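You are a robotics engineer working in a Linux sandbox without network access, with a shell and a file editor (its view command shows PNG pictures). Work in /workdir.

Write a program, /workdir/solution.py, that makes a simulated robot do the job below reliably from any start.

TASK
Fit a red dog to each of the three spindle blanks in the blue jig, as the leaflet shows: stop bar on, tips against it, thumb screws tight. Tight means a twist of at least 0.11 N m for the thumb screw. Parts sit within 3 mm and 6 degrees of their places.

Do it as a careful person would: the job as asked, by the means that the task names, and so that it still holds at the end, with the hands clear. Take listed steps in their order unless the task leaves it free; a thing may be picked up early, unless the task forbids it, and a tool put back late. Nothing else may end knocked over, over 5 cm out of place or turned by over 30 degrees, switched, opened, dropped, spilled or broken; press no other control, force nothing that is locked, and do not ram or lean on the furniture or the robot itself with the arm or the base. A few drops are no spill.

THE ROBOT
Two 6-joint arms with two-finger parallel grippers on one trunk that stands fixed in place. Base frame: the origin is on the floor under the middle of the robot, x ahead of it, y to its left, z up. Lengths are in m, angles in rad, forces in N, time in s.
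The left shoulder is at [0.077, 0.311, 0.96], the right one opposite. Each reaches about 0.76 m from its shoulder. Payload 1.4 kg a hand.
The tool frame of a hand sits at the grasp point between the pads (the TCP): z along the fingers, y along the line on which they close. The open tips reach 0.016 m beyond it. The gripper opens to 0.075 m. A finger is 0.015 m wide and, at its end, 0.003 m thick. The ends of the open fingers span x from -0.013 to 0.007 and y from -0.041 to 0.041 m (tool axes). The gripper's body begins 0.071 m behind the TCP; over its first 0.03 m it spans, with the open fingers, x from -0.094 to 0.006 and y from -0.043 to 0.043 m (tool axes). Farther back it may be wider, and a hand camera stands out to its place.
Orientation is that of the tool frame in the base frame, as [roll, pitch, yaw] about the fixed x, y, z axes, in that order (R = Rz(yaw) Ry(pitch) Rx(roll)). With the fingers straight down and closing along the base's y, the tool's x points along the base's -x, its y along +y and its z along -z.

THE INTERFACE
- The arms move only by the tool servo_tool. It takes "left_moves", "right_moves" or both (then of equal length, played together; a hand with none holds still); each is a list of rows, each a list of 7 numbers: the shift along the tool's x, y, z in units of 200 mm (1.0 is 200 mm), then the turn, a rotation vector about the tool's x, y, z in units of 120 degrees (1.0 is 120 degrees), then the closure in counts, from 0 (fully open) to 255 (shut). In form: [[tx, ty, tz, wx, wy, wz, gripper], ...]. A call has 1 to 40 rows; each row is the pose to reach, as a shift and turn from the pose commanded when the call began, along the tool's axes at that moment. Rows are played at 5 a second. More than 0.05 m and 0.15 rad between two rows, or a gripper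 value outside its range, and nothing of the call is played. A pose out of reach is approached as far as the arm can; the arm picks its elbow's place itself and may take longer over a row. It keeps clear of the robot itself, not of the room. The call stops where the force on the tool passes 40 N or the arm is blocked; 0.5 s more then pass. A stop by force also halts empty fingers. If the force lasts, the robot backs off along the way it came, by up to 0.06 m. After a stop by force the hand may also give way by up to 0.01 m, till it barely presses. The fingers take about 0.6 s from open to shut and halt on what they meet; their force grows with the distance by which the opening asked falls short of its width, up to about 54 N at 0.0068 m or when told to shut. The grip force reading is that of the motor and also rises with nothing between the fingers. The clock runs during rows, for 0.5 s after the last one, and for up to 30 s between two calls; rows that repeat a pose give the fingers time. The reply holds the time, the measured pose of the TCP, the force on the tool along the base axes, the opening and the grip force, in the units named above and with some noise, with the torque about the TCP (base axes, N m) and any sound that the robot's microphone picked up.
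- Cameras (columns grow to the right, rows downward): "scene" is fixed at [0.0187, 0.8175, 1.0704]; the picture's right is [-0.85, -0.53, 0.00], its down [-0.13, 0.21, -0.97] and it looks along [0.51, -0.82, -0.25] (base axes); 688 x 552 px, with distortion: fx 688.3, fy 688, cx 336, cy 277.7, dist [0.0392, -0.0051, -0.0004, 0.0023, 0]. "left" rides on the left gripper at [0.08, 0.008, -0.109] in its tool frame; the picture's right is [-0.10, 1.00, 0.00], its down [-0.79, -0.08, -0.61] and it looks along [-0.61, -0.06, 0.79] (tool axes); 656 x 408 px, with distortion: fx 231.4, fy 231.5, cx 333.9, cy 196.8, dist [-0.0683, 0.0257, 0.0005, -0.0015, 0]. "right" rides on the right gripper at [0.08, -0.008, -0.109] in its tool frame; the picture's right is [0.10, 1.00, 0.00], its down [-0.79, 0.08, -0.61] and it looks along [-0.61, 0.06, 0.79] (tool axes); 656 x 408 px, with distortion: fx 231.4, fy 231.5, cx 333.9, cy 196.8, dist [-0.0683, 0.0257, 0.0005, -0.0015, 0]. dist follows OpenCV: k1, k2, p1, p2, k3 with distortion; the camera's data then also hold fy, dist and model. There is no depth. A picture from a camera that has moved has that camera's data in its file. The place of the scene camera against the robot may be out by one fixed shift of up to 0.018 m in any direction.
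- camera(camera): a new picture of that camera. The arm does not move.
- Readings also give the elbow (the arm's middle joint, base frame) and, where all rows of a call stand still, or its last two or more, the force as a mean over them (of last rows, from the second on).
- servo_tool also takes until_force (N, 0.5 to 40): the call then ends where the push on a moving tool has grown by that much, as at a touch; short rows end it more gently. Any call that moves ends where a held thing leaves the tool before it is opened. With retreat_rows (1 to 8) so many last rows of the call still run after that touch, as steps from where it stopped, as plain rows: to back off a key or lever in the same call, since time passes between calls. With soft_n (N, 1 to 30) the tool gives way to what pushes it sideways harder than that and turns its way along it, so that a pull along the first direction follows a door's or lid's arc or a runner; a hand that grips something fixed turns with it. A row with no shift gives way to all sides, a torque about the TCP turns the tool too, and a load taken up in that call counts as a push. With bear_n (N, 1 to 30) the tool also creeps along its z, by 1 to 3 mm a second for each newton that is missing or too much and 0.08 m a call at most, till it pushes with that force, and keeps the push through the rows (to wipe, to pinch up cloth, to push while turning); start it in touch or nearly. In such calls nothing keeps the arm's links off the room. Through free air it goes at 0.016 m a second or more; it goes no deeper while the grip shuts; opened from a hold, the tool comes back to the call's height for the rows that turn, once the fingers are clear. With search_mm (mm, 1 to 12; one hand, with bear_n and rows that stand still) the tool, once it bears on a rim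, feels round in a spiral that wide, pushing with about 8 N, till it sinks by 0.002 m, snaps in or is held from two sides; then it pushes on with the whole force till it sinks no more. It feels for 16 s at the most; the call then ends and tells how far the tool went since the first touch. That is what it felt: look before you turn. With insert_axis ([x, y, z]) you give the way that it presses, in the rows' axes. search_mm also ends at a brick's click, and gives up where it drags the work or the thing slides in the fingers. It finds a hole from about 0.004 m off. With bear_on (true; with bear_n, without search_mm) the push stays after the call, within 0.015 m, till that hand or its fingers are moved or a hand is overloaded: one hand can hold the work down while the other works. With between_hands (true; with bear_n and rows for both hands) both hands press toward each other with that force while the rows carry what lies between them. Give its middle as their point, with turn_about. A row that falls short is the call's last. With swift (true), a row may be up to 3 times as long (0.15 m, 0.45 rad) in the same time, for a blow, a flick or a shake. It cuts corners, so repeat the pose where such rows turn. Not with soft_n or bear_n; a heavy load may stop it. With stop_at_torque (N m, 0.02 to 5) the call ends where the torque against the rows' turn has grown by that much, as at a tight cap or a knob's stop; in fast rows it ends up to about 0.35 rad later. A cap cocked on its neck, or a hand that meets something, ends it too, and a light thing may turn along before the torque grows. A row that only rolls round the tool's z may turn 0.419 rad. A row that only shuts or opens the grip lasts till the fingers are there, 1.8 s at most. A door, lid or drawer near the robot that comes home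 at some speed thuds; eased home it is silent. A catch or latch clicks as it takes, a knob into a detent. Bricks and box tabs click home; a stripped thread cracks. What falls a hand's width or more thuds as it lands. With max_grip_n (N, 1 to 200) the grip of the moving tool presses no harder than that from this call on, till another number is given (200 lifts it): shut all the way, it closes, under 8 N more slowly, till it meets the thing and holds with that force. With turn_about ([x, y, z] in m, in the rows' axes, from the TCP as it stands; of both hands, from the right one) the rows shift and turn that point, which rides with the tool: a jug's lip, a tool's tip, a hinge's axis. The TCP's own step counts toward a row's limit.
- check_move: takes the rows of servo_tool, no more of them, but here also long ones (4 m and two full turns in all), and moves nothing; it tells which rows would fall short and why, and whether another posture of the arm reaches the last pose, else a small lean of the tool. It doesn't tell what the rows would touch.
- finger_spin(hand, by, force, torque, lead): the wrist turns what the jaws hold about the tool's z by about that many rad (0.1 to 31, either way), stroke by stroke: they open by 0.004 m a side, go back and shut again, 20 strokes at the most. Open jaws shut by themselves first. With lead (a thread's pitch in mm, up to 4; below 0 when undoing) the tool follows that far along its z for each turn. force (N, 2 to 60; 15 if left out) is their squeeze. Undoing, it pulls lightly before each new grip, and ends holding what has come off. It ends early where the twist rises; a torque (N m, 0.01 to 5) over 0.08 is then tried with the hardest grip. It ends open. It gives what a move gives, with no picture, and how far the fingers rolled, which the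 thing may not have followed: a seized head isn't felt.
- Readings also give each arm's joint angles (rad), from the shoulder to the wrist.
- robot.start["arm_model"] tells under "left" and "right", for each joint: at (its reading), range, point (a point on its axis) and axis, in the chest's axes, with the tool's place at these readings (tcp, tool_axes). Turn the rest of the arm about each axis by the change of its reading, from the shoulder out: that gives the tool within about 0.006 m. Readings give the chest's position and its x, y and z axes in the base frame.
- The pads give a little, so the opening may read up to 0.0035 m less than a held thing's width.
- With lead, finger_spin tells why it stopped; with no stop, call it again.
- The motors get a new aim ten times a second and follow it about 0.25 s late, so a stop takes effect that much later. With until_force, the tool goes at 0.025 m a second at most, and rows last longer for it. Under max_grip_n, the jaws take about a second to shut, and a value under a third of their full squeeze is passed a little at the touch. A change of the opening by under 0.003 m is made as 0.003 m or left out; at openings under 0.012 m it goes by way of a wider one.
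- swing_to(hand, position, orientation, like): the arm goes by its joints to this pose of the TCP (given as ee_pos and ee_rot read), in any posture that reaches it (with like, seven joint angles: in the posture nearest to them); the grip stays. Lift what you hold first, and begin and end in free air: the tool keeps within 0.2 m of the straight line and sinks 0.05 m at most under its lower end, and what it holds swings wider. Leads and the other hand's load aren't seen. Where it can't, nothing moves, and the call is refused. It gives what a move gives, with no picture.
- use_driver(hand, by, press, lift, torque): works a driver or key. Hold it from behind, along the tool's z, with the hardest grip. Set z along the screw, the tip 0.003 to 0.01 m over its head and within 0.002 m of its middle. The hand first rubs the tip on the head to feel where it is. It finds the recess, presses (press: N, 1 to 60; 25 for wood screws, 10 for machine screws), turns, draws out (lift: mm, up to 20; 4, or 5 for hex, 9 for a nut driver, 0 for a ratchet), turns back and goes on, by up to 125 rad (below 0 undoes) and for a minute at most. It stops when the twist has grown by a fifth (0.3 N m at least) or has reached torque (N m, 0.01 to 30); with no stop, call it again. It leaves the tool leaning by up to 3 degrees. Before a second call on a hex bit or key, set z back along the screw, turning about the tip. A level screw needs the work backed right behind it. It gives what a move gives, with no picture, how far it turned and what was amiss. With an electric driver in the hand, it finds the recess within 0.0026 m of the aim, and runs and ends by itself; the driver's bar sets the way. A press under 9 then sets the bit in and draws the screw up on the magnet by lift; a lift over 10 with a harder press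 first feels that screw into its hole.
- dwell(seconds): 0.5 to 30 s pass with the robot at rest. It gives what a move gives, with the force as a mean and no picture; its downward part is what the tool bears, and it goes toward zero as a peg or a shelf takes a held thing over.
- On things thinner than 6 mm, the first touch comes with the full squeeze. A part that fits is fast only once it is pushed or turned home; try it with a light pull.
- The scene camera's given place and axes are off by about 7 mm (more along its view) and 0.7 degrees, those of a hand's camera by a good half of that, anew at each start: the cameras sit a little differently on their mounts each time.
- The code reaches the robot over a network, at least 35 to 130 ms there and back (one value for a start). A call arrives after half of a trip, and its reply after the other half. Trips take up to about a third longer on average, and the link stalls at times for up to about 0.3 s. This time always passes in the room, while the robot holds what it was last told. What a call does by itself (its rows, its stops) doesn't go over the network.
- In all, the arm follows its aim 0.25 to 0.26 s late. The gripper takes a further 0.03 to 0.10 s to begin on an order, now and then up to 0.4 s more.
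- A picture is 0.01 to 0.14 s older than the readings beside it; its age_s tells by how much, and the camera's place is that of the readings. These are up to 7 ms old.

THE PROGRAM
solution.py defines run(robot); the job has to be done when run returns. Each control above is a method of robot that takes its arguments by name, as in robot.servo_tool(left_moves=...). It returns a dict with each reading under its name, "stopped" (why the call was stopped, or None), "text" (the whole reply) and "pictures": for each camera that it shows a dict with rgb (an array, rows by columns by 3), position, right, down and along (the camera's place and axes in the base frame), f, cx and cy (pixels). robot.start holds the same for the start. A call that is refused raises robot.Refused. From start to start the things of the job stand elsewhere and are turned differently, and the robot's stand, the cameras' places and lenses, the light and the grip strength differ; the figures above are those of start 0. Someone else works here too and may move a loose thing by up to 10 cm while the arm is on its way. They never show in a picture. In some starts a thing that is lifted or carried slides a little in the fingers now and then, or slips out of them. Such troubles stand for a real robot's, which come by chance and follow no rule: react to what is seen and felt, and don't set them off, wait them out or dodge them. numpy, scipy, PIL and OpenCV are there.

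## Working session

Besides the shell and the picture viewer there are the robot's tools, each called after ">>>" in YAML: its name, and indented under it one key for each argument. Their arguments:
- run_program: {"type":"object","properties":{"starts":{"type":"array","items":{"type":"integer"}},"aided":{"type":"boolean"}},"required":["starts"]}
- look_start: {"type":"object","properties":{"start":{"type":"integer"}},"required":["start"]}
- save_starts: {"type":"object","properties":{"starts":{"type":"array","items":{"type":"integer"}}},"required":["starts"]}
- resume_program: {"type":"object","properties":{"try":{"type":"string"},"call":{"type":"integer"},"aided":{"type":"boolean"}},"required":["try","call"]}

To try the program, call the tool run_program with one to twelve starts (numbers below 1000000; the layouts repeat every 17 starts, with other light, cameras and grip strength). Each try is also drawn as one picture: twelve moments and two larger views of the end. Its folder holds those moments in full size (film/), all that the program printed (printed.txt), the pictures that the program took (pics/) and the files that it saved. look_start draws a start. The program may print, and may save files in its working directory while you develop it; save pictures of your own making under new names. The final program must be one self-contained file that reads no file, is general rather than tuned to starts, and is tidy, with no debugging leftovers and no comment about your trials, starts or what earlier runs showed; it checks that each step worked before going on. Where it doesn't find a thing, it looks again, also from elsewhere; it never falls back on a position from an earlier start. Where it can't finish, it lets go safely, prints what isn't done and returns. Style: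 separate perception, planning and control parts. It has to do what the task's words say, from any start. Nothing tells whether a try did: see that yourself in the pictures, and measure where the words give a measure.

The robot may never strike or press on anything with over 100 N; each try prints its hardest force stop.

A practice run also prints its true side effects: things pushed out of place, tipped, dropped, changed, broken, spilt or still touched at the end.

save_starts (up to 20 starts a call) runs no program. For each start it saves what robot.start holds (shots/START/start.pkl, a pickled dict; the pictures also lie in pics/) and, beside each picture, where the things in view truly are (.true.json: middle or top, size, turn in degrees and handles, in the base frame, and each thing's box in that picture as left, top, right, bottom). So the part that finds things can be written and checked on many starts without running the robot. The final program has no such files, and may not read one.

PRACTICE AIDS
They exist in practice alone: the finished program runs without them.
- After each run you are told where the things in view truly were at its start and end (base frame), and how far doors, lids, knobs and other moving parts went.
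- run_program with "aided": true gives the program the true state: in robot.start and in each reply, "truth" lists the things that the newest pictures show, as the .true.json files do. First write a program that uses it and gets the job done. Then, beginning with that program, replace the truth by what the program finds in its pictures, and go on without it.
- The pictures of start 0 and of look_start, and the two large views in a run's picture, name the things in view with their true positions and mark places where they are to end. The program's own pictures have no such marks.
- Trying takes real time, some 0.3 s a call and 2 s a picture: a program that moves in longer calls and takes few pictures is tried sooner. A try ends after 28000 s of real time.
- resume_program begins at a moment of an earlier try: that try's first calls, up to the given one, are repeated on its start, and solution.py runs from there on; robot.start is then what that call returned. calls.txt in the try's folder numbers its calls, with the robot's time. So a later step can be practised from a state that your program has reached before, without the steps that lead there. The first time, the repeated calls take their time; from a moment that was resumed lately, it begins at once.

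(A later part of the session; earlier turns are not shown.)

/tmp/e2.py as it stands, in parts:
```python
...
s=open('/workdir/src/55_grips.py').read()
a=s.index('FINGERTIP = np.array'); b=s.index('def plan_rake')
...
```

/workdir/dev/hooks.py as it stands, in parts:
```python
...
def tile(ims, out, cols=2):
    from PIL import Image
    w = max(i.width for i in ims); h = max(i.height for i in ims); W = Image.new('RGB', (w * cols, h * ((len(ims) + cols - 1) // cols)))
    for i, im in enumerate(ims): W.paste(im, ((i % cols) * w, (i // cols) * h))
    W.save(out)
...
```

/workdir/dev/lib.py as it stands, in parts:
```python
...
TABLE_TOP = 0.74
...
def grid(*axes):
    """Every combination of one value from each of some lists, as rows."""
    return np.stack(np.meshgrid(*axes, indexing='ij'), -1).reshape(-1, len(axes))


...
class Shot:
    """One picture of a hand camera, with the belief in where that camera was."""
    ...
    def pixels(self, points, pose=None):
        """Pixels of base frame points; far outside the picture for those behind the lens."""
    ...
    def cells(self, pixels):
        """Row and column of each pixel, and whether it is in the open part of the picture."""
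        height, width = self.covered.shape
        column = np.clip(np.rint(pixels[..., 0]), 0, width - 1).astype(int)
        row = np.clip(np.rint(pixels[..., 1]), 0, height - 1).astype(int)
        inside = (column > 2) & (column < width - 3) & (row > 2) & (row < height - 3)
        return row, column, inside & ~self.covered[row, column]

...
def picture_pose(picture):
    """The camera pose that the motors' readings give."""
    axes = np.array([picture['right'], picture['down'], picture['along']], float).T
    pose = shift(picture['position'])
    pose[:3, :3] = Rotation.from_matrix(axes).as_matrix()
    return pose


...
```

```bash
cd /workdir && cat src/80_fitting.py src/90_job.py; cat build.py
```

```text
# ======================================================================================
# Control: fitting the parts into the jig
# ======================================================================================

LEAN = 7 * DEG  # of a part whose tip feels for a hole
DOG_TIP = -DOG_TAIL * MM * Z
TIP_GAP = 1.2 * MM  # the most that may be measured between the bar and a tip that touches it
IN_THREAD = stiffness(1 * DEG, np.array([0.4, 0.4, 2]) * MM)

# Grips (N) and twists (N m) for the screws. A twist counts from the reading of a screw that runs
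# freely, which is the joints' friction; the tight one leaves a margin over the 0.11 N m asked for.
LIGHT_GRIP, FIRM_GRIP, GRIP_STEP = 8, 27, 9
SEATED_TWIST, TIGHT_TWIST = 0.06, 0.16


def raised(pose, height):
    """A pose some mm higher."""
    return shift(height * MM * Z) @ pose


class Fitter(Handler):
    """Seats held parts, pushes the blanks home and tightens the screws.

    Each seat method begins at the start of a way in, with the other camera on it, and ends ready
    to let go.
    """

    def seat_bar(self, arm, way):
        """Lowers the bar over the chamfered pins."""
        entry, bias = raised(way[-1], PIN_TOP - PIN_BLOCK_TOP), np.zeros(3)
        wiggle = [1.5 * sway - 3 * Z for sway in (0 * X, X, Y, -X, -Y, X, Y, -X, -Y, 0 * X)]
        for _ in range(5):
            self.move_load(arm, raised(entry, 18), shift(bias) @ raised(entry, 10))
            self.observe(arm)
            self.move_load(arm, shift(bias) @ raised(entry, -4), stride=0.003)
            arm.push(wiggle, entry[:3, 3])
            miss = self.observe(arm, pressing=True)[:3, 3] - entry[:3, 3]
            self.scene.note('bar miss', miss * 1e3)
            if miss[2] < -3.5 * MM:
                self.move_load(arm, raised(way[-1], -1), force=-2 * Z)
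                arm.relax()
                return
            arm.relax()
            bias[:2] -= 0.3 * miss[:2]
        raise Setback('the bar does not go on the pins')

    def feel_in(self, arm, entry, tip, directions, short, snug):
        """Lands a tip leaning, short of a hole, and drags it on until its low edge has dropped in.

        entry is the part's pose with the tip in the hole's mouth. There is one try for each of
        the directions of the drag; snug is how far off the middle a tip that is in may be.
        """
        mouth = carry(entry, tip)
        for direction in directions:
            leaning = swivel(entry, mouth, LEAN * np.cross(Z, direction))
            leaning = shift(-short * direction) @ leaning
            self.move_load(arm, raised(leaning, 20), raised(leaning, 11))
            self.observe(arm)
            self.move_load(arm, raised(leaning, -1.5), stride=0.003)
            arm.push([drag * direction - 2 * Z for drag in (0, 1, 1.5, 2, 2.5, 3, 3.5, 3.5)],
                     carry(arm.held().pose, tip))
            miss = carry(self.observe(arm, pressing=True), tip) - mouth
            self.scene.note('tip miss', miss * 1e3, direction, list(arm.joints.round(2)))
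            depth, aside = -miss[2], norm(miss[:2])
            if depth > 0.8 * MM and aside < (6 * MM if depth > 3 * MM else snug + 0.4 * depth):
                return
            arm.relax()
        raise Setback('the %s does not find its hole' % arm.load.kind)

    def seat_dog(self, arm, way):
        """Feels the dog's tail into a corner of its slot and lowers it."""
        entry = raised(way[-1], SLOT_TOP - BORE_HEIGHT + DOG_TAIL)
        corners = unit(grid((-1, 1), (-1, 1), [0])) @ self.scene.one('jig').pose[:3, :3].T
        inward = sorted(corners, key=lambda corner: corner @ (entry - arm.chain.base)[:3, 3])
        self.feel_in(arm, entry, DOG_TIP, inward[:2] * 2, 3 * MM, 1.3 * MM)
        self.move_load(arm, raised(entry, -5), raised(way[-1], -1), stride=0.003, force=-2.5 * Z)
        self.scene.note('dog down', twist_between(way[-1], arm.held().pose), arm.reading('force'))
        arm.relax()

    def seat_blank(self, arm, way):
        """Lays the blank in its notches and slides it through the dog."""
        laid, ahead = way[-2], -way[-1][:3, 2]
        self.move_load(arm, raised(laid, 20), raised(laid, 11))
        self.observe(arm)
        self.move_load(arm, raised(laid, -1), stride=0.003, force=-Z)
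        self.move_load(arm, way[-1], stride=0.002, force=2 * ahead - 2 * Z)
        for push in (3, 4, 5, 5):
            self.scene.note('slid', twist_between(way[-1], arm.held().pose), arm.reading('force'))
            if (arm.held().pose - way[-1])[:3, 3] @ ahead > -5 * MM:
                arm.relax()
                return
            arm.push([push * ahead - Z] * 3, arm.pose[:3, 3])
        raise Setback('the blank does not slide through the dog')

    def is_home(self, blank, slot):
        """Sees whether the tip of a blank is against the bar; it then counts as seated."""
        home = blank_pose(self.scene.one('jig'), slot, 0)
        shots = self.look_twice(probes_on(blank.at(home)), (0.13, 0.25))
        short = self.scene.gauge_along(shots, blank, home, np.arange(-2, 20, 0.25) * MM)
        self.scene.note('short', short)
        blank.seated = short < TIP_GAP
        if blank.seated:
            blank.pose = home
        return blank.seated

    def push_home(self, blank, slot):
        """Pushes a blank by its collar until the tip is against the bar."""
        home = blank_pose(self.scene.one('jig'), slot, 0)
        obstacles = self.scene.others(blank) + [FURNITURE]
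        arm, path, _ = min(((arm, *plan_push(arm.calibration.chain, home, obstacles))
                            for arm in self.arms), key=lambda plan: plan[2])
        if path is None:
            raise Setback('there is no way to push the blank')
        hover, behind, touch = path
        for overtravel in (10, 16, 22):
            self.make_room(arm)
            arm.set_opening(0, LIGHT_GRIP)
            arm.trim = np.eye(4)
            self.travel(arm, arm.joints_for(hover))
            shot = self.shoot(arm)
            self.scene.locate(shot)
            arm.trim_by(shot)
            arm.glide(behind)
            arm.glide(shift(-overtravel * MM * home[:3, 2]) @ touch, stride=0.003)
            self.scene.note('pushed', twist_between(touch, arm.pose), arm.reading('force'))
            arm.glide(behind, hover)
            if self.is_home(blank, slot):
                return
        raise Setback('the blank does not come up to the bar')

    def seat_screw(self, arm, way):
        """Stands the screw in the mouth of the threaded hole."""
        entry = raised(way[-1], SCREW_START)
        inward = unit((arm.chain.base - entry)[:3, 3] * [1, 1, 0])
        directions = turn(Z, np.array([0, 0, 40, -40, 0]) * DEG)[:, :3, :3] @ inward
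        self.feel_in(arm, entry, SCREW_TIP * MM * Z, directions, 1.5 * MM, 0.9 * MM)
        self.move_load(arm, raised(entry, -3), way[-1], stride=0.003, force=-2.5 * Z)
        arm.relax()

    def gauge(self, arm, screw, dog):
        """How deep a screw stands in its dog, in mm; the hand steers by the same picture."""
        shot = self.shoot(arm)
        self.scene.locate(shot)
        arm.trim_by(shot)
        if not self.scene.track([shot], screw, IN_THREAD):
            raise Setback('the screw is not seen in its dog')
        depth = screw_depth(dog, screw.pose)
        screw.pose = screw_pose(dog, depth)
        return depth

    def stroke(self, arm, path, grip, limit=np.inf):
        """Turns a screw along a path and goes back open; gives the twist.

        The stroke ends early where two readings in a row pass a limit.
        """
        arm.set_opening(0, grip)
        twists, done = [], 1
        for leg in np.array_split(path[1:], max(len(path) // 4, 2) if limit < np.inf else 1):
            arm.follow(leg, force=-1.5 * Z)
            twists, done = twists[-1:] + [arm.reading('moment')[2]], done + len(leg)
            if len(twists) == 2 and min(twists) > limit:
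                break
        self.scene.note('stroke', grip, done, arm.gap, twists, arm.reading('force'))
        arm.relax()
        arm.set_opening(TURNING_GAP)
        arm.follow(path[:done][::-1])
        return min(twists)

    def straddle(self, screw, dog):
        """Brings open jaws down around a screw's head; gives the arm and its stroke."""
        obstacles = self.scene.others(screw) + [FURNITURE]
        arm, grips, merit = max(((arm, *plan_strokes(arm.calibration.chain, dog, obstacles))
                                 for arm in self.arms), key=lambda plan: plan[2])
        self.scene.note('strokes', arm.side, merit, len(grips))
        if not merit:
            raise Setback('there is no way to turn the screw')
        self.make_room(arm)
        arm.set_opening(TURNING_GAP)
        arm.trim = np.eye(4)
        self.travel(arm, arm.joints_for(raised(screw.pose @ grips[0], 28)))
        for height in (12, 0):
            self.gauge(arm, screw, dog)
            arm.glide(raised(screw.pose @ grips[0], height))
        return arm, grips

    def tighten(self, screw, dog):
        """Runs a screw in with a light grip, which slips at the seat, then with ever firmer ones.

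        It is tight once it is seen to be down on the blank and is felt to bear the twist.
        """
        screw.pose = screw_pose(dog, screw_depth(dog, screw.pose))
        arm, grips = self.straddle(screw, dog)
        depths, twists, grip = [screw_depth(dog, screw.pose)], [0.0], LIGHT_GRIP
        for _ in range(45):
            path, running = arm.joints_for(screw.pose @ grips), np.median(twists)
            firm = grip > LIGHT_GRIP
            twist = self.stroke(arm, path, grip, running + TIGHT_TWIST if firm else np.inf)
            twists += [] if firm else [twist]
            depths.append(self.gauge(arm, screw, dog))
            self.scene.note('depth', depths[-1])
            near_seat = depths[-1] > SCREW_END - 1.5
            if firm and near_seat and twist > running + TIGHT_TWIST:
                arm.glide(shift(HOVER * way_out(arm.pose)) @ arm.pose)
                return
            if near_seat and twist > running + SEATED_TWIST:
                grip = max(grip + GRIP_STEP, FIRM_GRIP)
            elif not (firm and near_seat):
                stalled = len(depths) > 3 and depths[-1] < depths[-4] + 0.3
                grip = FIRM_GRIP if stalled else LIGHT_GRIP
        raise Setback('the screw does not come tight')
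# ======================================================================================
# The job
# ======================================================================================

ATTEMPTS = 15  # at one step
TIME_LIMIT = 4500  # in seconds of the robot's clock

# A computation that fails on an unusable picture or reading counts as a setback, too.
SETBACKS = (Setback, ArithmeticError, LookupError, ValueError)


class Job(Fitter):
    """Works through the steps of the leaflet, and starts a step over after a setback.

    For the step at hand it counts setbacks and rakes, keeps the tool poses at which a part was
    taken, and counts how often the present hold has failed to seat it (fumbles).
    """

    def __init__(self, robot):
        super().__init__(robot)
        self.done, self.setbacks, self.rakes, self.fumbles = 0, 0, 0, 0
        self.dogs, self.blanks, self.tried = {}, {}, []

    def lying_in(self, place):
        """The loose parts that are at a place already, or nearly."""
        return [part for part in self.scene.loose(place.kind)
                if norm((part.pose - place.pose)[:3, 3]) < 0.025]

    def choose(self, place):
        """The part that was last seen or handled; another one after many setbacks."""
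        self.search(place.kind)
        parts = self.lying_in(place) or self.scene.loose(place.kind)
        if not parts:
            raise Setback('no %s was found' % place.kind)
        return parts[-1 - self.setbacks // 3 % len(parts)]

    def staging(self, arm, place, planned):
        """Places at which to lay the load down for a better grip, a planned one first."""
        yield from planned
        grips, obstacles = GRIPS[place.kind], self.scene.things + [FURNITURE]
        deliveries = [Deliveries(chain, place, grips, obstacles) for chain in self.chains]
        for _, aside in staging_places(self.chains, arm.held(), deliveries, obstacles):
            yield aside

    def fetch(self, part, place):
        """Takes a part up, or rakes it toward a better grip; gives any place planned on the way."""
        obstacles = self.scene.others(part) + [FURNITURE]
        k, transfer = plan_transfer(self.chains, part, place, obstacles, self.tried)
        saving = (transfer.cost if transfer else np.inf) - RAKE_COST - 2 * self.rakes
        if saving > 0:
            arm, path, cost = min(((arm, *plan_rake(arm.calibration.chain, part, obstacles))
                                   for arm in self.arms), key=lambda plan: plan[2])
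            self.scene.note('rake', arm.side, saving, cost)
            if cost < saving:
                self.rakes += 1
                self.rake(arm, part, *path)
                return []
        if transfer is None:
            raise Setback('there is no way to grip the %s' % part.kind)
        self.scene.note('plan', SIDES[k], transfer.cost, transfer.place is place, pstr(transfer.grip), list(self.chains[k].joints(transfer.tool).round(2)))
        self.tried, self.fumbles = self.tried + [transfer.tool], 0
        self.take(self.arms[k], part, transfer)
        return [] if transfer.place is place else [transfer.place]

    def put(self, place, seat):
        """Gets a part into a place, by way of the table if it needs another grip, and gives it."""
        for _ in range(5):
            planned = []
            if not any(arm.load for arm in self.arms):
                part = self.inspect(self.choose(place))
                if place.holds(part):
                    return part
                planned = self.fetch(part, place)
            arm = next((arm for arm in self.arms if arm.load), None)
            if arm is None:
                continue
            way = self.way_in(arm, place) if self.fumbles < 2 else None
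            self.fumbles += 1
            if way is None:
                self.scene.note('aside')
                self.set_aside(arm, self.staging(arm, place, planned))
                continue
            self.bring(arm, way)
            self.watch(arm, way)
            seat(arm, way)
            part = self.let_go(arm)
            seen = self.scene.track(self.both_shots(arm), part, HELD, [place.home(part.pose)])
            self.scene.note('confirm', place.kind, seen, twist_between(place.home(part.pose), part.pose))
            if seen and place.holds(part):
                return part
        raise Setback('the %s does not get into its place' % place.kind)

    def fit_bar(self):
        place = bar_place(self.scene.one('jig'))
        bar = self.put(place, self.seat_bar)
        bar.pose, bar.seated = place.home(bar.pose), True

    def fit_dog(self, slot):
        place = dog_place(self.scene.one('jig'), slot)
        dog = self.dogs[slot] = self.put(place, self.seat_dog)
        dog.pose, dog.seated = place.home(dog.pose), True

    def fit_blank(self, slot):
        place = blank_place(self.scene.one('jig'), slot)
        self.blanks[slot] = self.put(place, self.seat_blank)
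        self.push_home(self.blanks[slot], slot)

    def check_tip(self, slot):
        """Makes sure that a blank still lies against the bar before it is clamped."""
        blank = self.blanks[slot]
        if not blank.seated:
            self.fit_blank(slot)
        elif not self.is_home(blank, slot):
            self.push_home(blank, slot)

    def fit_screw(self, slot):
        screw = self.put(screw_place(self.dogs[slot]), self.seat_screw)
        self.tighten(screw, self.dogs[slot])
        screw.seated = True

    def steps(self):
        """The name of each step, its method and that method's arguments."""
        steps = [('finding the things', self.survey), ('stop bar', self.fit_bar)]
        for stage in ({'dog': self.fit_dog}, {'blank': self.fit_blank},
                      {'tip': self.check_tip, 'thumb screw': self.fit_screw}):
            steps += [(where + ' ' + what, method, slot)
                      for where, slot in zip(('far', 'middle', 'near'), SLOT_X)
                      for what, method in stage.items()]
        return steps

    def recover(self):
        """Gets both hands clear after a setback, an empty one first."""
        for arm in sorted(self.arms, key=lambda arm: arm.load is not None):
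            with contextlib.suppress(*SETBACKS):
                self.withdraw(arm)
                if not arm.load:
                    self.park(arm)

    def work(self):
        """Does the steps in their order; gives the names of those that are not done."""
        steps = self.steps()
        while (self.done < len(steps) and self.setbacks < ATTEMPTS
               and self.link.reply['clock'] < TIME_LIMIT):
            name, method, *arguments = steps[self.done]
            try:
                method(*arguments)
                self.done, self.setbacks, self.rakes, self.tried = self.done + 1, 0, 0, []
                checkpoint(self, name.replace(' ', '_'))
            except SETBACKS as setback:
                print('%s: %s' % (name, setback))
                self.setbacks += 1
                checkpoint(self, 'setback')
                self.recover()
        return [name for name, *_ in steps[self.done:]]

    def stand_back(self):
        """Lays down whatever is still held and takes both hands clear."""
        for arm in sorted(self.arms, key=lambda arm: arm.load is None) * 2:
            try:
                if arm.load:
                    self.set_aside(arm)
                self.park(arm)
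            except SETBACKS:
                self.recover()


def run(robot):
    """Does the job, takes the hands clear and tells what is left undone."""
    job = Job(robot)
    undone = job.work()
    job.stand_back()
    print('Not done: ' + ', '.join(undone) if undone else 'All three dogs are fitted and tight.')
"""dev: concatenates src/*.py; `build.py NAME` appends dev/NAME.py and the dev hooks; `final` strips the notes"""
import glob, sys, os, re
os.chdir('/workdir')
def source():
    return '\n\n\n'.join(open(f).read().strip('\n') for f in sorted(glob.glob('src/[0-9]*.py')))+'\n'
if __name__=='__main__':
    text=source(); open('dev/lib.py','w').write(text)
    if len(sys.argv)>1:
        if sys.argv[1]!='final':
            text+='\n\n'+open('dev/hooks.py').read()+'\n\n'+open('dev/%s.py'%sys.argv[1]).read()
        else:
            text=re.sub(r'(?m)^ +(self\.(scene\.)?note|checkpoint)\(.*\n','',text)
        open('solution.py','w').write(text)
    print(len(text.splitlines()),'lines')
```

```bash
cd /workdir && ls shots | head -50; ls shots/0 shots/0/pics; ls -lt /tmp/*.py | head -30; cat dev/dv.py; cat par.sh; df -h /workdir | tail -1; free -m
```

```text
0
1
10
11
12
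13
14
15
16
2
3
4
5
6
7
8
9
shots/0:
pics
start.pkl

shots/0/pics:
000_left.json
000_left.png
000_left.true.json
000_right.json
000_right.png
000_right.true.json
000_scene.json
000_scene.png
000_scene.true.json
-rw-r--r-- 1 agent agent  1043 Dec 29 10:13 /tmp/t3.py
-rw-r--r-- 1 agent agent   482 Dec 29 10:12 /tmp/t2.py
-rw-r--r-- 1 agent agent   906 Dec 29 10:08 /tmp/t1.py
-rw-r--r-- 1 agent agent  1038 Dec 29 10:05 /tmp/d8.py
-rw-r--r-- 1 agent agent   833 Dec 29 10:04 /tmp/d7.py
-rw-r--r-- 1 agent agent   907 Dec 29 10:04 /tmp/d6.py
-rw-r--r-- 1 agent agent   653 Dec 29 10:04 /tmp/d5.py
-rw-r--r-- 1 agent agent  1500 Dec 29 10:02 /tmp/d4.py
-rw-r--r-- 1 agent agent   746 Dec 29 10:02 /tmp/d3.py
-rw-r--r-- 1 agent agent  1346 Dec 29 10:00 /tmp/d2.py
-rw-r--r-- 1 agent agent  1283 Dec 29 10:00 /tmp/d1.py
-rw-r--r-- 1 agent agent  2094 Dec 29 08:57 /tmp/smoke.py
-rw-r--r-- 1 agent agent  3538 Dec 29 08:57 /tmp/e3.py
-rw-r--r-- 1 agent agent  2600 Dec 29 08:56 /tmp/e2.py
-rw-r--r-- 1 agent agent   881 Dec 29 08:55 /tmp/r2.py
-rw-r--r-- 1 agent agent  4829 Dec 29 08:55 /tmp/e1.py
-rw-r--r-- 1 agent agent   727 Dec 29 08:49 /tmp/r1.py
-rw-r--r-- 1 agent agent   712 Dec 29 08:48 /tmp/m.py
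-rw-r--r-- 1 agent agent  1866 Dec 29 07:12 /tmp/eq.py
-rw-r--r-- 1 agent agent 19113 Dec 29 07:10 /tmp/tidy3.py
-rw-r--r-- 1 agent agent 15743 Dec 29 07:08 /tmp/tidy2.py
-rw-r--r-- 1 agent agent  9559 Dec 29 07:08 /tmp/tidy1.py
-rw-r--r-- 1 agent agent   754 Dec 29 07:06 /tmp/lint.py
-rw-r--r-- 1 agent agent   340 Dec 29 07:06 /tmp/sc.py
-rw-r--r-- 1 agent agent   646 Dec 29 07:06 /tmp/mv.py
-rw-r--r-- 1 agent agent   756 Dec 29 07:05 /tmp/ncp.py
-rw-r--r-- 1 agent agent   715 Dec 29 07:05 /tmp/sl.py
-rw-r--r-- 1 agent agent   993 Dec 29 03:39 /tmp/mem.py
-rw-r--r-- 1 agent agent  1003 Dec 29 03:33 /tmp/sv.py
-rw-r--r-- 1 agent agent   902 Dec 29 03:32 /tmp/trk.py
import subprocess, os; os.environ.get("NOBUILD") or subprocess.run(["python3","/workdir/build.py"],stdout=subprocess.DEVNULL)
exec(compile(open('/workdir/dev/lib.py').read(),'/workdir/dev/lib.py','exec'))
exec(compile(open('/workdir/dev/hooks.py').read(),'/workdir/dev/hooks.py','exec'))
exec(compile(open('/workdir/dev/off.py').read(),'/workdir/dev/off.py','exec'))
#!/bin/bash
# par.sh script args...: two workers
export OMP_NUM_THREADS=1 OPENBLAS_NUM_THREADS=1
s=$1; shift; python3 /workdir/build.py >/dev/null
printf '%s\n' "$@" | NOBUILD=1 xargs -P2 -n1 python3 $s 2>&1 | sed 's/np.float64//g'
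/dev/vda        252G  4.8G   77G   6% /
               total        used        free      shared  buff/cache   available
Mem:            3984         369        3267          13         600        3615
Swap:              0           0           0
```

```bash
cd /workdir && cat dev/hooks.py dev/x_all.py; for f in t1 t2 r2 sv; do echo "--- $f"; cat /tmp/$f.py; done; cat dev/smoke.py
```

```text
# ---------------- dev hooks ----------------
import pickle, time, sys, os, traceback
np.set_printoptions(precision=2, suppress=True, linewidth=170)
import builtins, re, warnings
warnings.filterwarnings('ignore', 'Gimbal')
NOTES = []
def print(*a, **k):
    if 'TAP' not in globals() or 'file' in k: return builtins.print(*a, **k)
    line = ' '.join(str(x) for x in a); NOTES.append(line)
    with open('notes.txt', 'a') as f: f.write(line + '\n')
def digest(L):
    out = []
    for l in L:
        if l.startswith('checkpoint') and 'setback' not in l: w = l.split(); out.append('%s@%s' % (w[2].replace('_thumb', '').replace('finding_the_things', 'survey').replace('far_', 'f').replace('middle_', 'm').replace('near_', 'n'), w[1]))
        elif l.startswith('checkpoint'): out[-1] += '@' + l.split()[1] + '\n'
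        elif re.match(r'#\d+ (aside|search|raked)', l): out.append(l.split()[1])
        elif re.match(r'#\d+ (tip|bar) miss', l): out.append('.')
        elif re.match(r'#\d+ short', l): out.append('s%.1f' % (float(l.split()[2]) * 1e3))
        elif re.match(r'#\d+ stroke [2-9]\d', l): out.append('T' + l.split()[2] + ':' + re.search(r'\((.*?)\)', l).group(1).replace(' ', '/'))
        elif l.strip() and not l.startswith(('#', 'resumed')): out.append('!!' + l.strip().replace('hand out of reach, approached as far as the arm can', 'short')[:150])
    return ' '.join(out).replace('. .', '..').replace('. .', '..')
def _getstate(s):
    d = {**s.__dict__}
    if 'pic' in d: d['rgb'] = None; d['covered'] = np.packbits(d['covered'])
    return d
PICS = {}
def _setstate(s, d):
    s.__dict__.update(d)
    if d['rgb'] is None:
        import glob
        folder, k = s.pic
        if folder not in PICS: PICS[folder] = sorted((f for f in glob.glob(folder + '/pics/*.png') if not os.path.basename(f).startswith('000')), key=lambda f: int(os.path.basename(f).split('_')[0]))
        s.rgb = cv2.imread(PICS[folder][k])[..., ::-1].copy(); s.covered = np.unpackbits(s.covered).reshape(s.rgb.shape[:2]) > 0
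        if 'balance' not in d: s.balance = white_balance({'rgb': cv2.imread(folder + '/pics/000_%s.png' % s.side)[..., ::-1]}) if not os.environ.get('NOBAL') else np.ones(3, np.float32)
Shot.__getstate__ = _getstate; Shot.__setstate__ = _setstate
class Tap:
    """logs calls"""
    def __init__(s, robot):
        s._r = robot; s.shots = []; s.start = robot.start; s.Refused = robot.Refused; s.n = 0; s.log = []; s.truth = robot.start.get('truth'); s.t0 = time.time(); s.clock = robot.start.get('clock', 0)
    def __getattr__(s, name):
        if name.startswith('_'): raise AttributeError(name)
        f = getattr(s._r, name)
        def g(**kw):
            try: r = f(**kw)
            except s.Refused as e:
                print('REFUSED', name, e); raise
            s.n += 1; s.clock = r.get('clock', s.clock)
            if r.get('truth'): s.truth = r['truth']
            odd = [l for l in r.get('text', '').split('\n') if l.strip() and name != 'camera' and not l.startswith(('left_', 'right_', 'clock', 'chest', 'stops so far')) and 'joints allow a turn' not in l]
            if odd or r.get('stopped'): print('   [#%d %s: %s]' % (s.n, name, ' | '.join(odd)[:300] or r['stopped']))
            return r
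        return g
import copyreg
class _P(pickle.Pickler):
    def persistent_id(s, o):
        if isinstance(o, Tap): return 'robot'
class _U(pickle.Unpickler):
    robot = None
    def persistent_load(s, pid): return s.robot
    def find_class(s, m, n): return globals()[n] if n in globals() and not m.startswith(('numpy', 'scipy', 'builtins')) else super().find_class(m, n)
import types
_mod = sys.modules.setdefault('job_state', types.ModuleType('job_state'))
for _c in [v for v in list(globals().values()) if isinstance(v, type) and v.__module__ == globals().get('__name__', 'builtins')]:
    try: _c.__module__ = 'job_state'; setattr(_mod, _c.__name__, _c)
    except Exception: pass
def dump(o, f):
    with open(f, 'wb') as h: _P(h).dump(o)
def undump(f, robot=None):
    with open(f, 'rb') as h:
        u = _U(h); u.robot = robot; return u.load()
def pstr(T):
    return '%s rpy %s' % ((T[:3, 3] * 1000).round(1), np.degrees(Rotation.from_matrix(T[:3, :3]).as_euler('xyz')).round(1))
def tstr(t): return 'rot %s mm %s' % (np.degrees(t[:3]).round(2), (t[3:] * 1000).round(2))
def draw(shot, things, k=2, box=None, gamma=.8, dots=True):
    from PIL import Image, ImageDraw
    box = box or (0, 0, shot.rgb.shape[1], shot.rgb.shape[0])
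    im = Image.fromarray((255 * (shot.rgb / 255.) ** gamma).astype('uint8')).crop(box); im = im.resize((int(im.width * k), int(im.height * k)), Image.BICUBIC); d = ImageDraw.Draw(im)
    for t in things:
        if hasattr(t.shape, 'points') and dots:
            for u in (outline(shot, shot.pose, t, [o for o in things if o is not t] + shot.bystanders)[1] - box[:2] + .5) * k - .5:
                d.ellipse([u[0] - .6, u[1] - .6, u[0] + .6, u[1] + .6], fill=(255, 0, 255))
    return im
def tile(ims, out, cols=2):
    from PIL import Image
    w = max(i.width for i in ims); h = max(i.height for i in ims); W = Image.new('RGB', (w * cols, h * ((len(ims) + cols - 1) // cols)))
    for i, im in enumerate(ims): W.paste(im, ((i % cols) * w, (i // cols) * h))
    W.save(out)
def around(shot, p, half=60):
    u = shot.pixels(np.asarray(p)); x = int(np.clip(u[0], half, 656 - half)); y = int(np.clip(u[1], half, 408 - half)); return (x - half, y - half, x + half, y + half)

RESUME = '/workdir/dev/resume.txt'
def begin(robot, make):
    """dev: wraps the robot, loads a checkpoint when resuming"""
    tap = Tap(robot); global TAP; TAP = tap
    if robot.start.get('clock', 0) > 1:
        f = open(RESUME).read().strip(); job = undump(f, tap); job.__class__ = make; job.arms[0].link.reply = robot.start; tap.n = int(f.split('ck_')[1].split('.')[0].split('_')[0]); print('resumed', f, 'clock', tap.clock)
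    else: job = make(tap)
    return tap, job
def checkpoint(job, tag=''):
    if sys.exc_info()[0] not in (None, Setback): print('EXC', traceback.format_exc()[-700:])
    dump(job, 'ck_%d_%s.pkl' % (TAP.n, tag)); print('checkpoint', TAP.n, tag, 'clock', TAP.clock, 'cpu %.0f' % time.process_time(), flush=True)
_shoot = Cell.shoot
def _tapped(s, arm):
    sh = _shoot(s, arm); sh.truth = TAP.truth; sh.n = TAP.n; sh.pic = (os.getcwd(), len(TAP.shots)); TAP.shots.append(None); return sh
Cell.shoot = _tapped

def _fmt(x):
    if isinstance(x, np.ndarray) and x.shape == (6,) and np.abs(x[3:]).max() < 0.2: return tstr(x)
    if isinstance(x, (float, np.floating)): return '%.4g' % x
    if isinstance(x, (list, tuple)): return '(' + ' '.join(_fmt(y) for y in x) + ')'
    return str(x)
QUIET = {'sight', 'fitting', 'leaflet'}
def _note(s, *a):
    if a[0] not in QUIET and 'TAP' in globals(): print('#%d' % TAP.n, *[_fmt(x) for x in a], flush=True)
Scene.note = _note
_track = Scene.track
def _tracked(s, shots, part, *a, **k):
    if 'TAP' in globals(): dump((s, shots, part, a, k), 'tr_%03d.pkl' % TAP.n)
    ok = _track(s, shots, part, *a, **k)
    if 'TAP' in globals() and DRAW:
        tile([draw(sh, s.others(part) + [part], 3, around(sh, part.middle, 90)) for sh in shots], 'tr_%03d.jpg' % TAP.n, len(shots))
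    return ok
DRAW = True
Scene.track = _tracked
def injig(cell, pose):
    return inv(cell.scene.one('jig').pose) @ pose

def _dumping(cls, name):
    f = getattr(cls, name)
    def g(s, *a, **k):
        if 'TAP' in globals(): dump((s, a, k), '%s_%03d_%d.pkl' % (name, TAP.n, next(_COUNT)))
        return f(s, *a, **k)
    setattr(cls, name, g)
_COUNT = itertools.count()
for _n in DUMPED if 'DUMPED' in globals() else ('recognise',): _dumping(Scene, _n)

_follow = Arm.follow
def _followed(s, *legs, **k):
    q0 = s.joints
    _follow(s, *legs, **k)
    if 'TAP' in globals():
        end = np.array(legs[-1][-1]); prev = np.array(legs[-2][-1]) if len(legs) > 1 else np.array(legs[-1][-2]) if len(legs[-1]) > 1 and k.get('stride', 1) > .02 else q0
        with open('moves.txt', 'a') as f: print(TAP.n, int(s.side == 'right'), k.get('stride', .035), norm(k.get('force', 0)), WEIGHTS[s.load.kind] if s.load else 0, *end, *(s.joints - end), *(end - prev), *s.senses, *twist_between(s.chain.tool(end), s.pose)[3:], file=f)
Arm.follow = _followed
TIME_LIMIT = 3300
def run(robot):
    tap, job = begin(robot, Job); QUIET.update(('locate', 'track')); crash = ''
    try:
        if 'RECOVER' in globals() or job.setbacks: job.recover()
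        undone = job.work(); job.stand_back(); checkpoint(job, 'end')
    except Exception: crash = traceback.format_exc(); checkpoint(job, 'fail'); undone = ['crash']
    builtins.print(digest(NOTES)[-1100:], crash[-900:])
    builtins.print('SUMMARY', 'not done: %s' % undone[:1] if undone else 'all done', 'clock', tap.clock, 'cpu %.0f' % time.process_time(), 'MB', __import__('resource').getrusage(0).ru_maxrss // 1024)
--- t1
exec(open('/workdir/dev/dv.py').read())
import glob,re
Scene.note=lambda *a:None
run=sys.argv[1]
old={}
for l in open('runs/%s/notes.txt'%run):
    m=re.match(r'#(\d+) adopt (\w+) (\S+) (\d+) (\[.*?\])',l)
    if m: old.setdefault(int(m[1]),[]).append((m[2],float(m[3]),int(m[4]),np.array(m[5][1:-1].split(),float)))
fs=sorted(glob.glob('runs/%s/recognise_*.pkl'%run),key=lambda f:int(f.split('_')[-1][:-4]))
for f in fs[:45]:
    scene,args,kw=undump(f); n=int(f.split('_')[-2])
    fit=scene.recognise(*args,**kw); p=fit.pose[:3,3]*1e3
    o=min([x for x in old[n] if x[0]==args[0]],key=lambda x:norm(x[3]-p))
    if abs(fit.quality-o[1])>0.04 or norm(o[3]-p)>2 or not fit.convincing:
        print(run,f.split('/')[-1][10:-4],args[0],'old %.2f %d'%o[1:3],'new %.2f %d'%(fit.quality,fit.support),'OK' if fit.convincing else 'no',p.round(0),'moved %.0f'%norm(o[3]-p),flush=True)
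print(run,len(fs),'done')
--- t2
exec(open('/workdir/dev/dv.py').read())
from PIL import Image
Scene.note=lambda *a:None
ims=[]
for f in sys.argv[1:]:
    scene,args,kw=undump('runs/'+f+'.pkl'); fit=scene.recognise(*args,**kw); part=Thing(args[0],fit.pose); print(f,fit.quality,fit.support,pstr(fit.pose))
    for s in args[2][:2]:
        ims.append(draw(s,[part],k=0.75)); ims.append(Image.fromarray((s.traces('steel',scene.things)*255).astype('uint8')).convert('RGB').resize((492,306)))
tile(ims,'/tmp/a.png',4)
--- r2
exec(open('/workdir/dev/dv.py').read())
import glob,time
f=sorted(glob.glob('runs/035_start24/ck_*finding*.pkl'))[0]
Shot.__setstate__=lambda s,d: s.__dict__.update(d)
job=undump(f); sc=job.scene; bar=sc.one('bar'); print(pstr(bar.pose))
obst=sc.others(bar)+[FURNITURE]
for att,nm in ((np.eye(4),'stand'),(turn(Y,90*DEG),'flat')):
  for yaw in (0,45,90):
    for x in (.68,.70,.74,.76,.78,.80,.82):
        p=bar.at(on_table('bar',(x,.31),turn(Z,yaw*DEG)@att)); t0=time.time()
        path,c=plan_rake(job.chains[0],p,obst)
        if path is None: print(nm,yaw,x,'--'); continue
        tip=carry(path[0],FINGERTIP)
        print(nm,yaw,x,'cost %.1f'%c,'tip',((tip-p.middle)*1e3).round(),'stroke',((path[1]-path[0])[:3,3]*1e3).round(),'tilt %.0f'%np.degrees(angle_between(path[0][:3,2],-Z)),'toolx',path[0][:3,0],job.chains[0].joints(path[0]),'%.1fs'%(time.time()-t0),flush=True)
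--- sv
exec(open('/workdir/dev/dv.py').read())
import sys,resource
for n in sys.argv[1:]:
    t=time.process_time()
    old,shots,cals=undump('/tmp/pt%s.pkl'%n); cals=list(cals.values()) if isinstance(cals,dict) else cals
    cell=Cell.__new__(Cell); cell.scene=Scene(); cell.scene.note=lambda *a:None
    cell.arms=[types.SimpleNamespace(side=c.side,calibration=Calibration(c.side,c.given_mount),load=None) for c in cals]
    for arm in cell.arms:
        own=[s for s in shots if s.side==arm.side]
        arm.calibration.fit_mount(own[:3])
        for s in own: cell.take_in(arm,s)
    for s in shots: cell.arms[SIDES.index(s.side)].calibration.place(s)
    t1=time.process_time()
    cell.scene.find_leaflet(shots); cell.scene.update(shots,cell.wanted())
    T=truth_of(shots)
    print(n,len(shots),{k:len(cell.scene.all(k)) for k in list(FITTINGS)+list(PARTS)},compare(cell.scene,T,tol=4) if T else '', 'cpu %.0f+%.0f'%(t1-t,time.process_time()-t1),'MB',resource.getrusage(0).ru_maxrss//1024,flush=True)
exec(open('/workdir/dev/dv.py').read())
# kinematic mock: perfect perception, checks only that the control code runs
job=undump('runs/034_start6/ck_64_finding_the_things.pkl'); job.link=job.arms[0].link; job.fumbles=0; job.rakes=0; job.blanks={}
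class R:
    Refused=KeyError
    def __init__(s): s.rep=dict(job.link.reply); s.aim={a.side:a.ideal.tool(a.aim) for a in job.arms}; s.turns=0
    def servo_tool(s,**k):
        for side in SIDES:
            if side+'_moves' in k:
                r=np.array(k[side+'_moves'][-1]); s.aim[side]=P=s.aim[side]@shift(r[:3]*.2)@turn(r[3:6]*120*DEG)
                a=job.arms[SIDES.index(side)]; q=a.ideal.joints(P)-a.senses*(JOINT_LAG-BACKLASH)*0
                s.rep[side+'_ee_pos']=P[:3,3]; s.rep[side+'_ee_rot']=Rotation.from_matrix(P[:3,:3]).as_euler('xyz')
                s.rep[side+'_finger_gap']=max(WIDE_OPEN*(1-r[6]/255),W[0]); s.rep[side+'_moment']=[0,0,0.02 if D[0]<13 else 0.004*k.get('max_grip_n',G[0])]; G[0]=k.get('max_grip_n',G[0])
        s.rep.update(stopped=None,text='',clock=s.rep['clock']+1); return dict(s.rep)
    def swing_to(s,**k): return dict(s.rep)
W=[0];D=[7];G=[8]
job.link.robot=R(); globals()['JOINT_LAG']=JOINT_LAG*1e-3; globals()['BACKLASH']=BACKLASH*0
Cell.shoot=lambda s,a: types.SimpleNamespace(eye=(a.pose@a.calibration.mount)[:3,3],bystanders=[])
Scene.locate=lambda *a:None; Scene.shows=lambda *a:True; Scene.track=lambda *a:True; Arm.trim_by=lambda *a:None
Scene.register=Scene.update=lambda *a:None; Scene.recognise=lambda s,n,a,sh,e:Measure(e[0],.9,200)
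Scene.gauge_along=lambda *a:0.0; Handler.check_hold=lambda *a:None
_take=Handler.take
def take(s,a,p,t): W[0]=t.width; D[0]=7; _take(s,a,p,t)
Handler.take=take
def gauge(s,*a): D[0]=min(D[0]+.8,13.3); return D[0]
Fitter.gauge=gauge
Fitter.feel_in=lambda s,a,e,*x: s.move_load(a,e)
_lg=Handler.let_go
def checkpoint(j,t): print('ck',t,flush=True)
Scene.note=lambda s,*a: print('   ',*[_fmt(x) for x in a]) if a[0] in('aside','plan') else None
job.done=1; globals()["JOINT_STIFFNESS"]=JOINT_STIFFNESS*1e4; ATTEMPTS=2
print(job.work()); job.stand_back()
```

```bash
cd /workdir && cat /tmp/t3.py; cat > /tmp/t4.py <<'E'
exec(open('/workdir/dev/dv.py').read())
import pickle
from PIL import Image, ImageDraw
ims=[]
xs=np.arange(1.1,0.1,-0.004); ys=np.arange(0.95,-0.95,-0.004)
P=grid(xs,ys,[TABLE_TOP])
for n in range(17):
    st=pickle.load(open('shots/%d/start.pkl'%n,'rb'))
    out=np.zeros((len(P),3),np.uint8); 
    for cam in ('left','right','scene'):
        p=st['pictures'][cam]; s=Shot(p,np.ones(3,np.float32),cam,None,0,[]); s.pose=picture_pose(p)
        r,c,ins=s.cells(s.pixels(P))
        if cam!='scene': ins&=r<290
        else: ins&=(out.sum(1)==0)|(np.abs(P[:,1])<0.25)
        out[ins]=s.rgb[r,c][ins]
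    im=Image.fromarray((255*(out/255.)**.7).astype('uint8').reshape(len(xs),len(ys),3)); d=ImageDraw.Draw(im)
    f=lambda x,y:((0.95-y)/.004,(1.1-x)/.004)
    d.rectangle([f(.95,.65),f(.2,-.62)],outline=(255,0,255)); d.rectangle([f(.58,.54),f(.34,-.54)],outline=(0,255,0)); d.text((2,2),str(n),fill=(255,255,0))
    ims.append(im)
tile(ims,'/tmp/a.png',4)
E
python3 /tmp/t4.py
```

```text
exec(open('/workdir/dev/dv.py').read())
from PIL import Image, ImageDraw
import glob
xs=np.arange(0.1,1.1,0.004); ys=np.arange(-0.8,0.95,0.004); P=grid(xs,ys,[TABLE_TOP]); ims=[]
for run in sorted(glob.glob('runs/042_*')):
    job=undump(glob.glob(run+'/ck_*finding*')[0]); acc=np.zeros((len(P),3)); w=np.zeros(len(P))
    cams=[int(l.split()[0]) for l in open(run+'/calls.txt') if l.split()[-1]=='camera']
    seen=set()
    for f in sorted(glob.glob(run+'/recognise_*.pkl')):
        for s in undump(f)[1][2]:
            if s.n in seen: continue
            seen.add(s.n); r,c,i=s.cells(s.pixels(P)); ww=i/norm(P-s.eye,axis=1)**6; acc+=s.rgb[r,c]*ww[:,None]; w+=ww
    im=Image.fromarray((255*(acc/(w[:,None]+1e-9)/255)**.8).reshape(len(xs),len(ys),3).astype('uint8')[::-1,::-1]); d=ImageDraw.Draw(im)
    px=lambda x,y:((ys[-1]-y)/0.004,(xs[-1]-x)/0.004)
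    d.rectangle([*px(.95,.65),*px(.2,-.62)],outline='red'); d.rectangle([*px(.95,.62),*px(.25,-.55)],outline='yellow'); d.text((2,2),run[-7:]); ims.append(im)
tile(ims,'/tmp/a.png',4)
```

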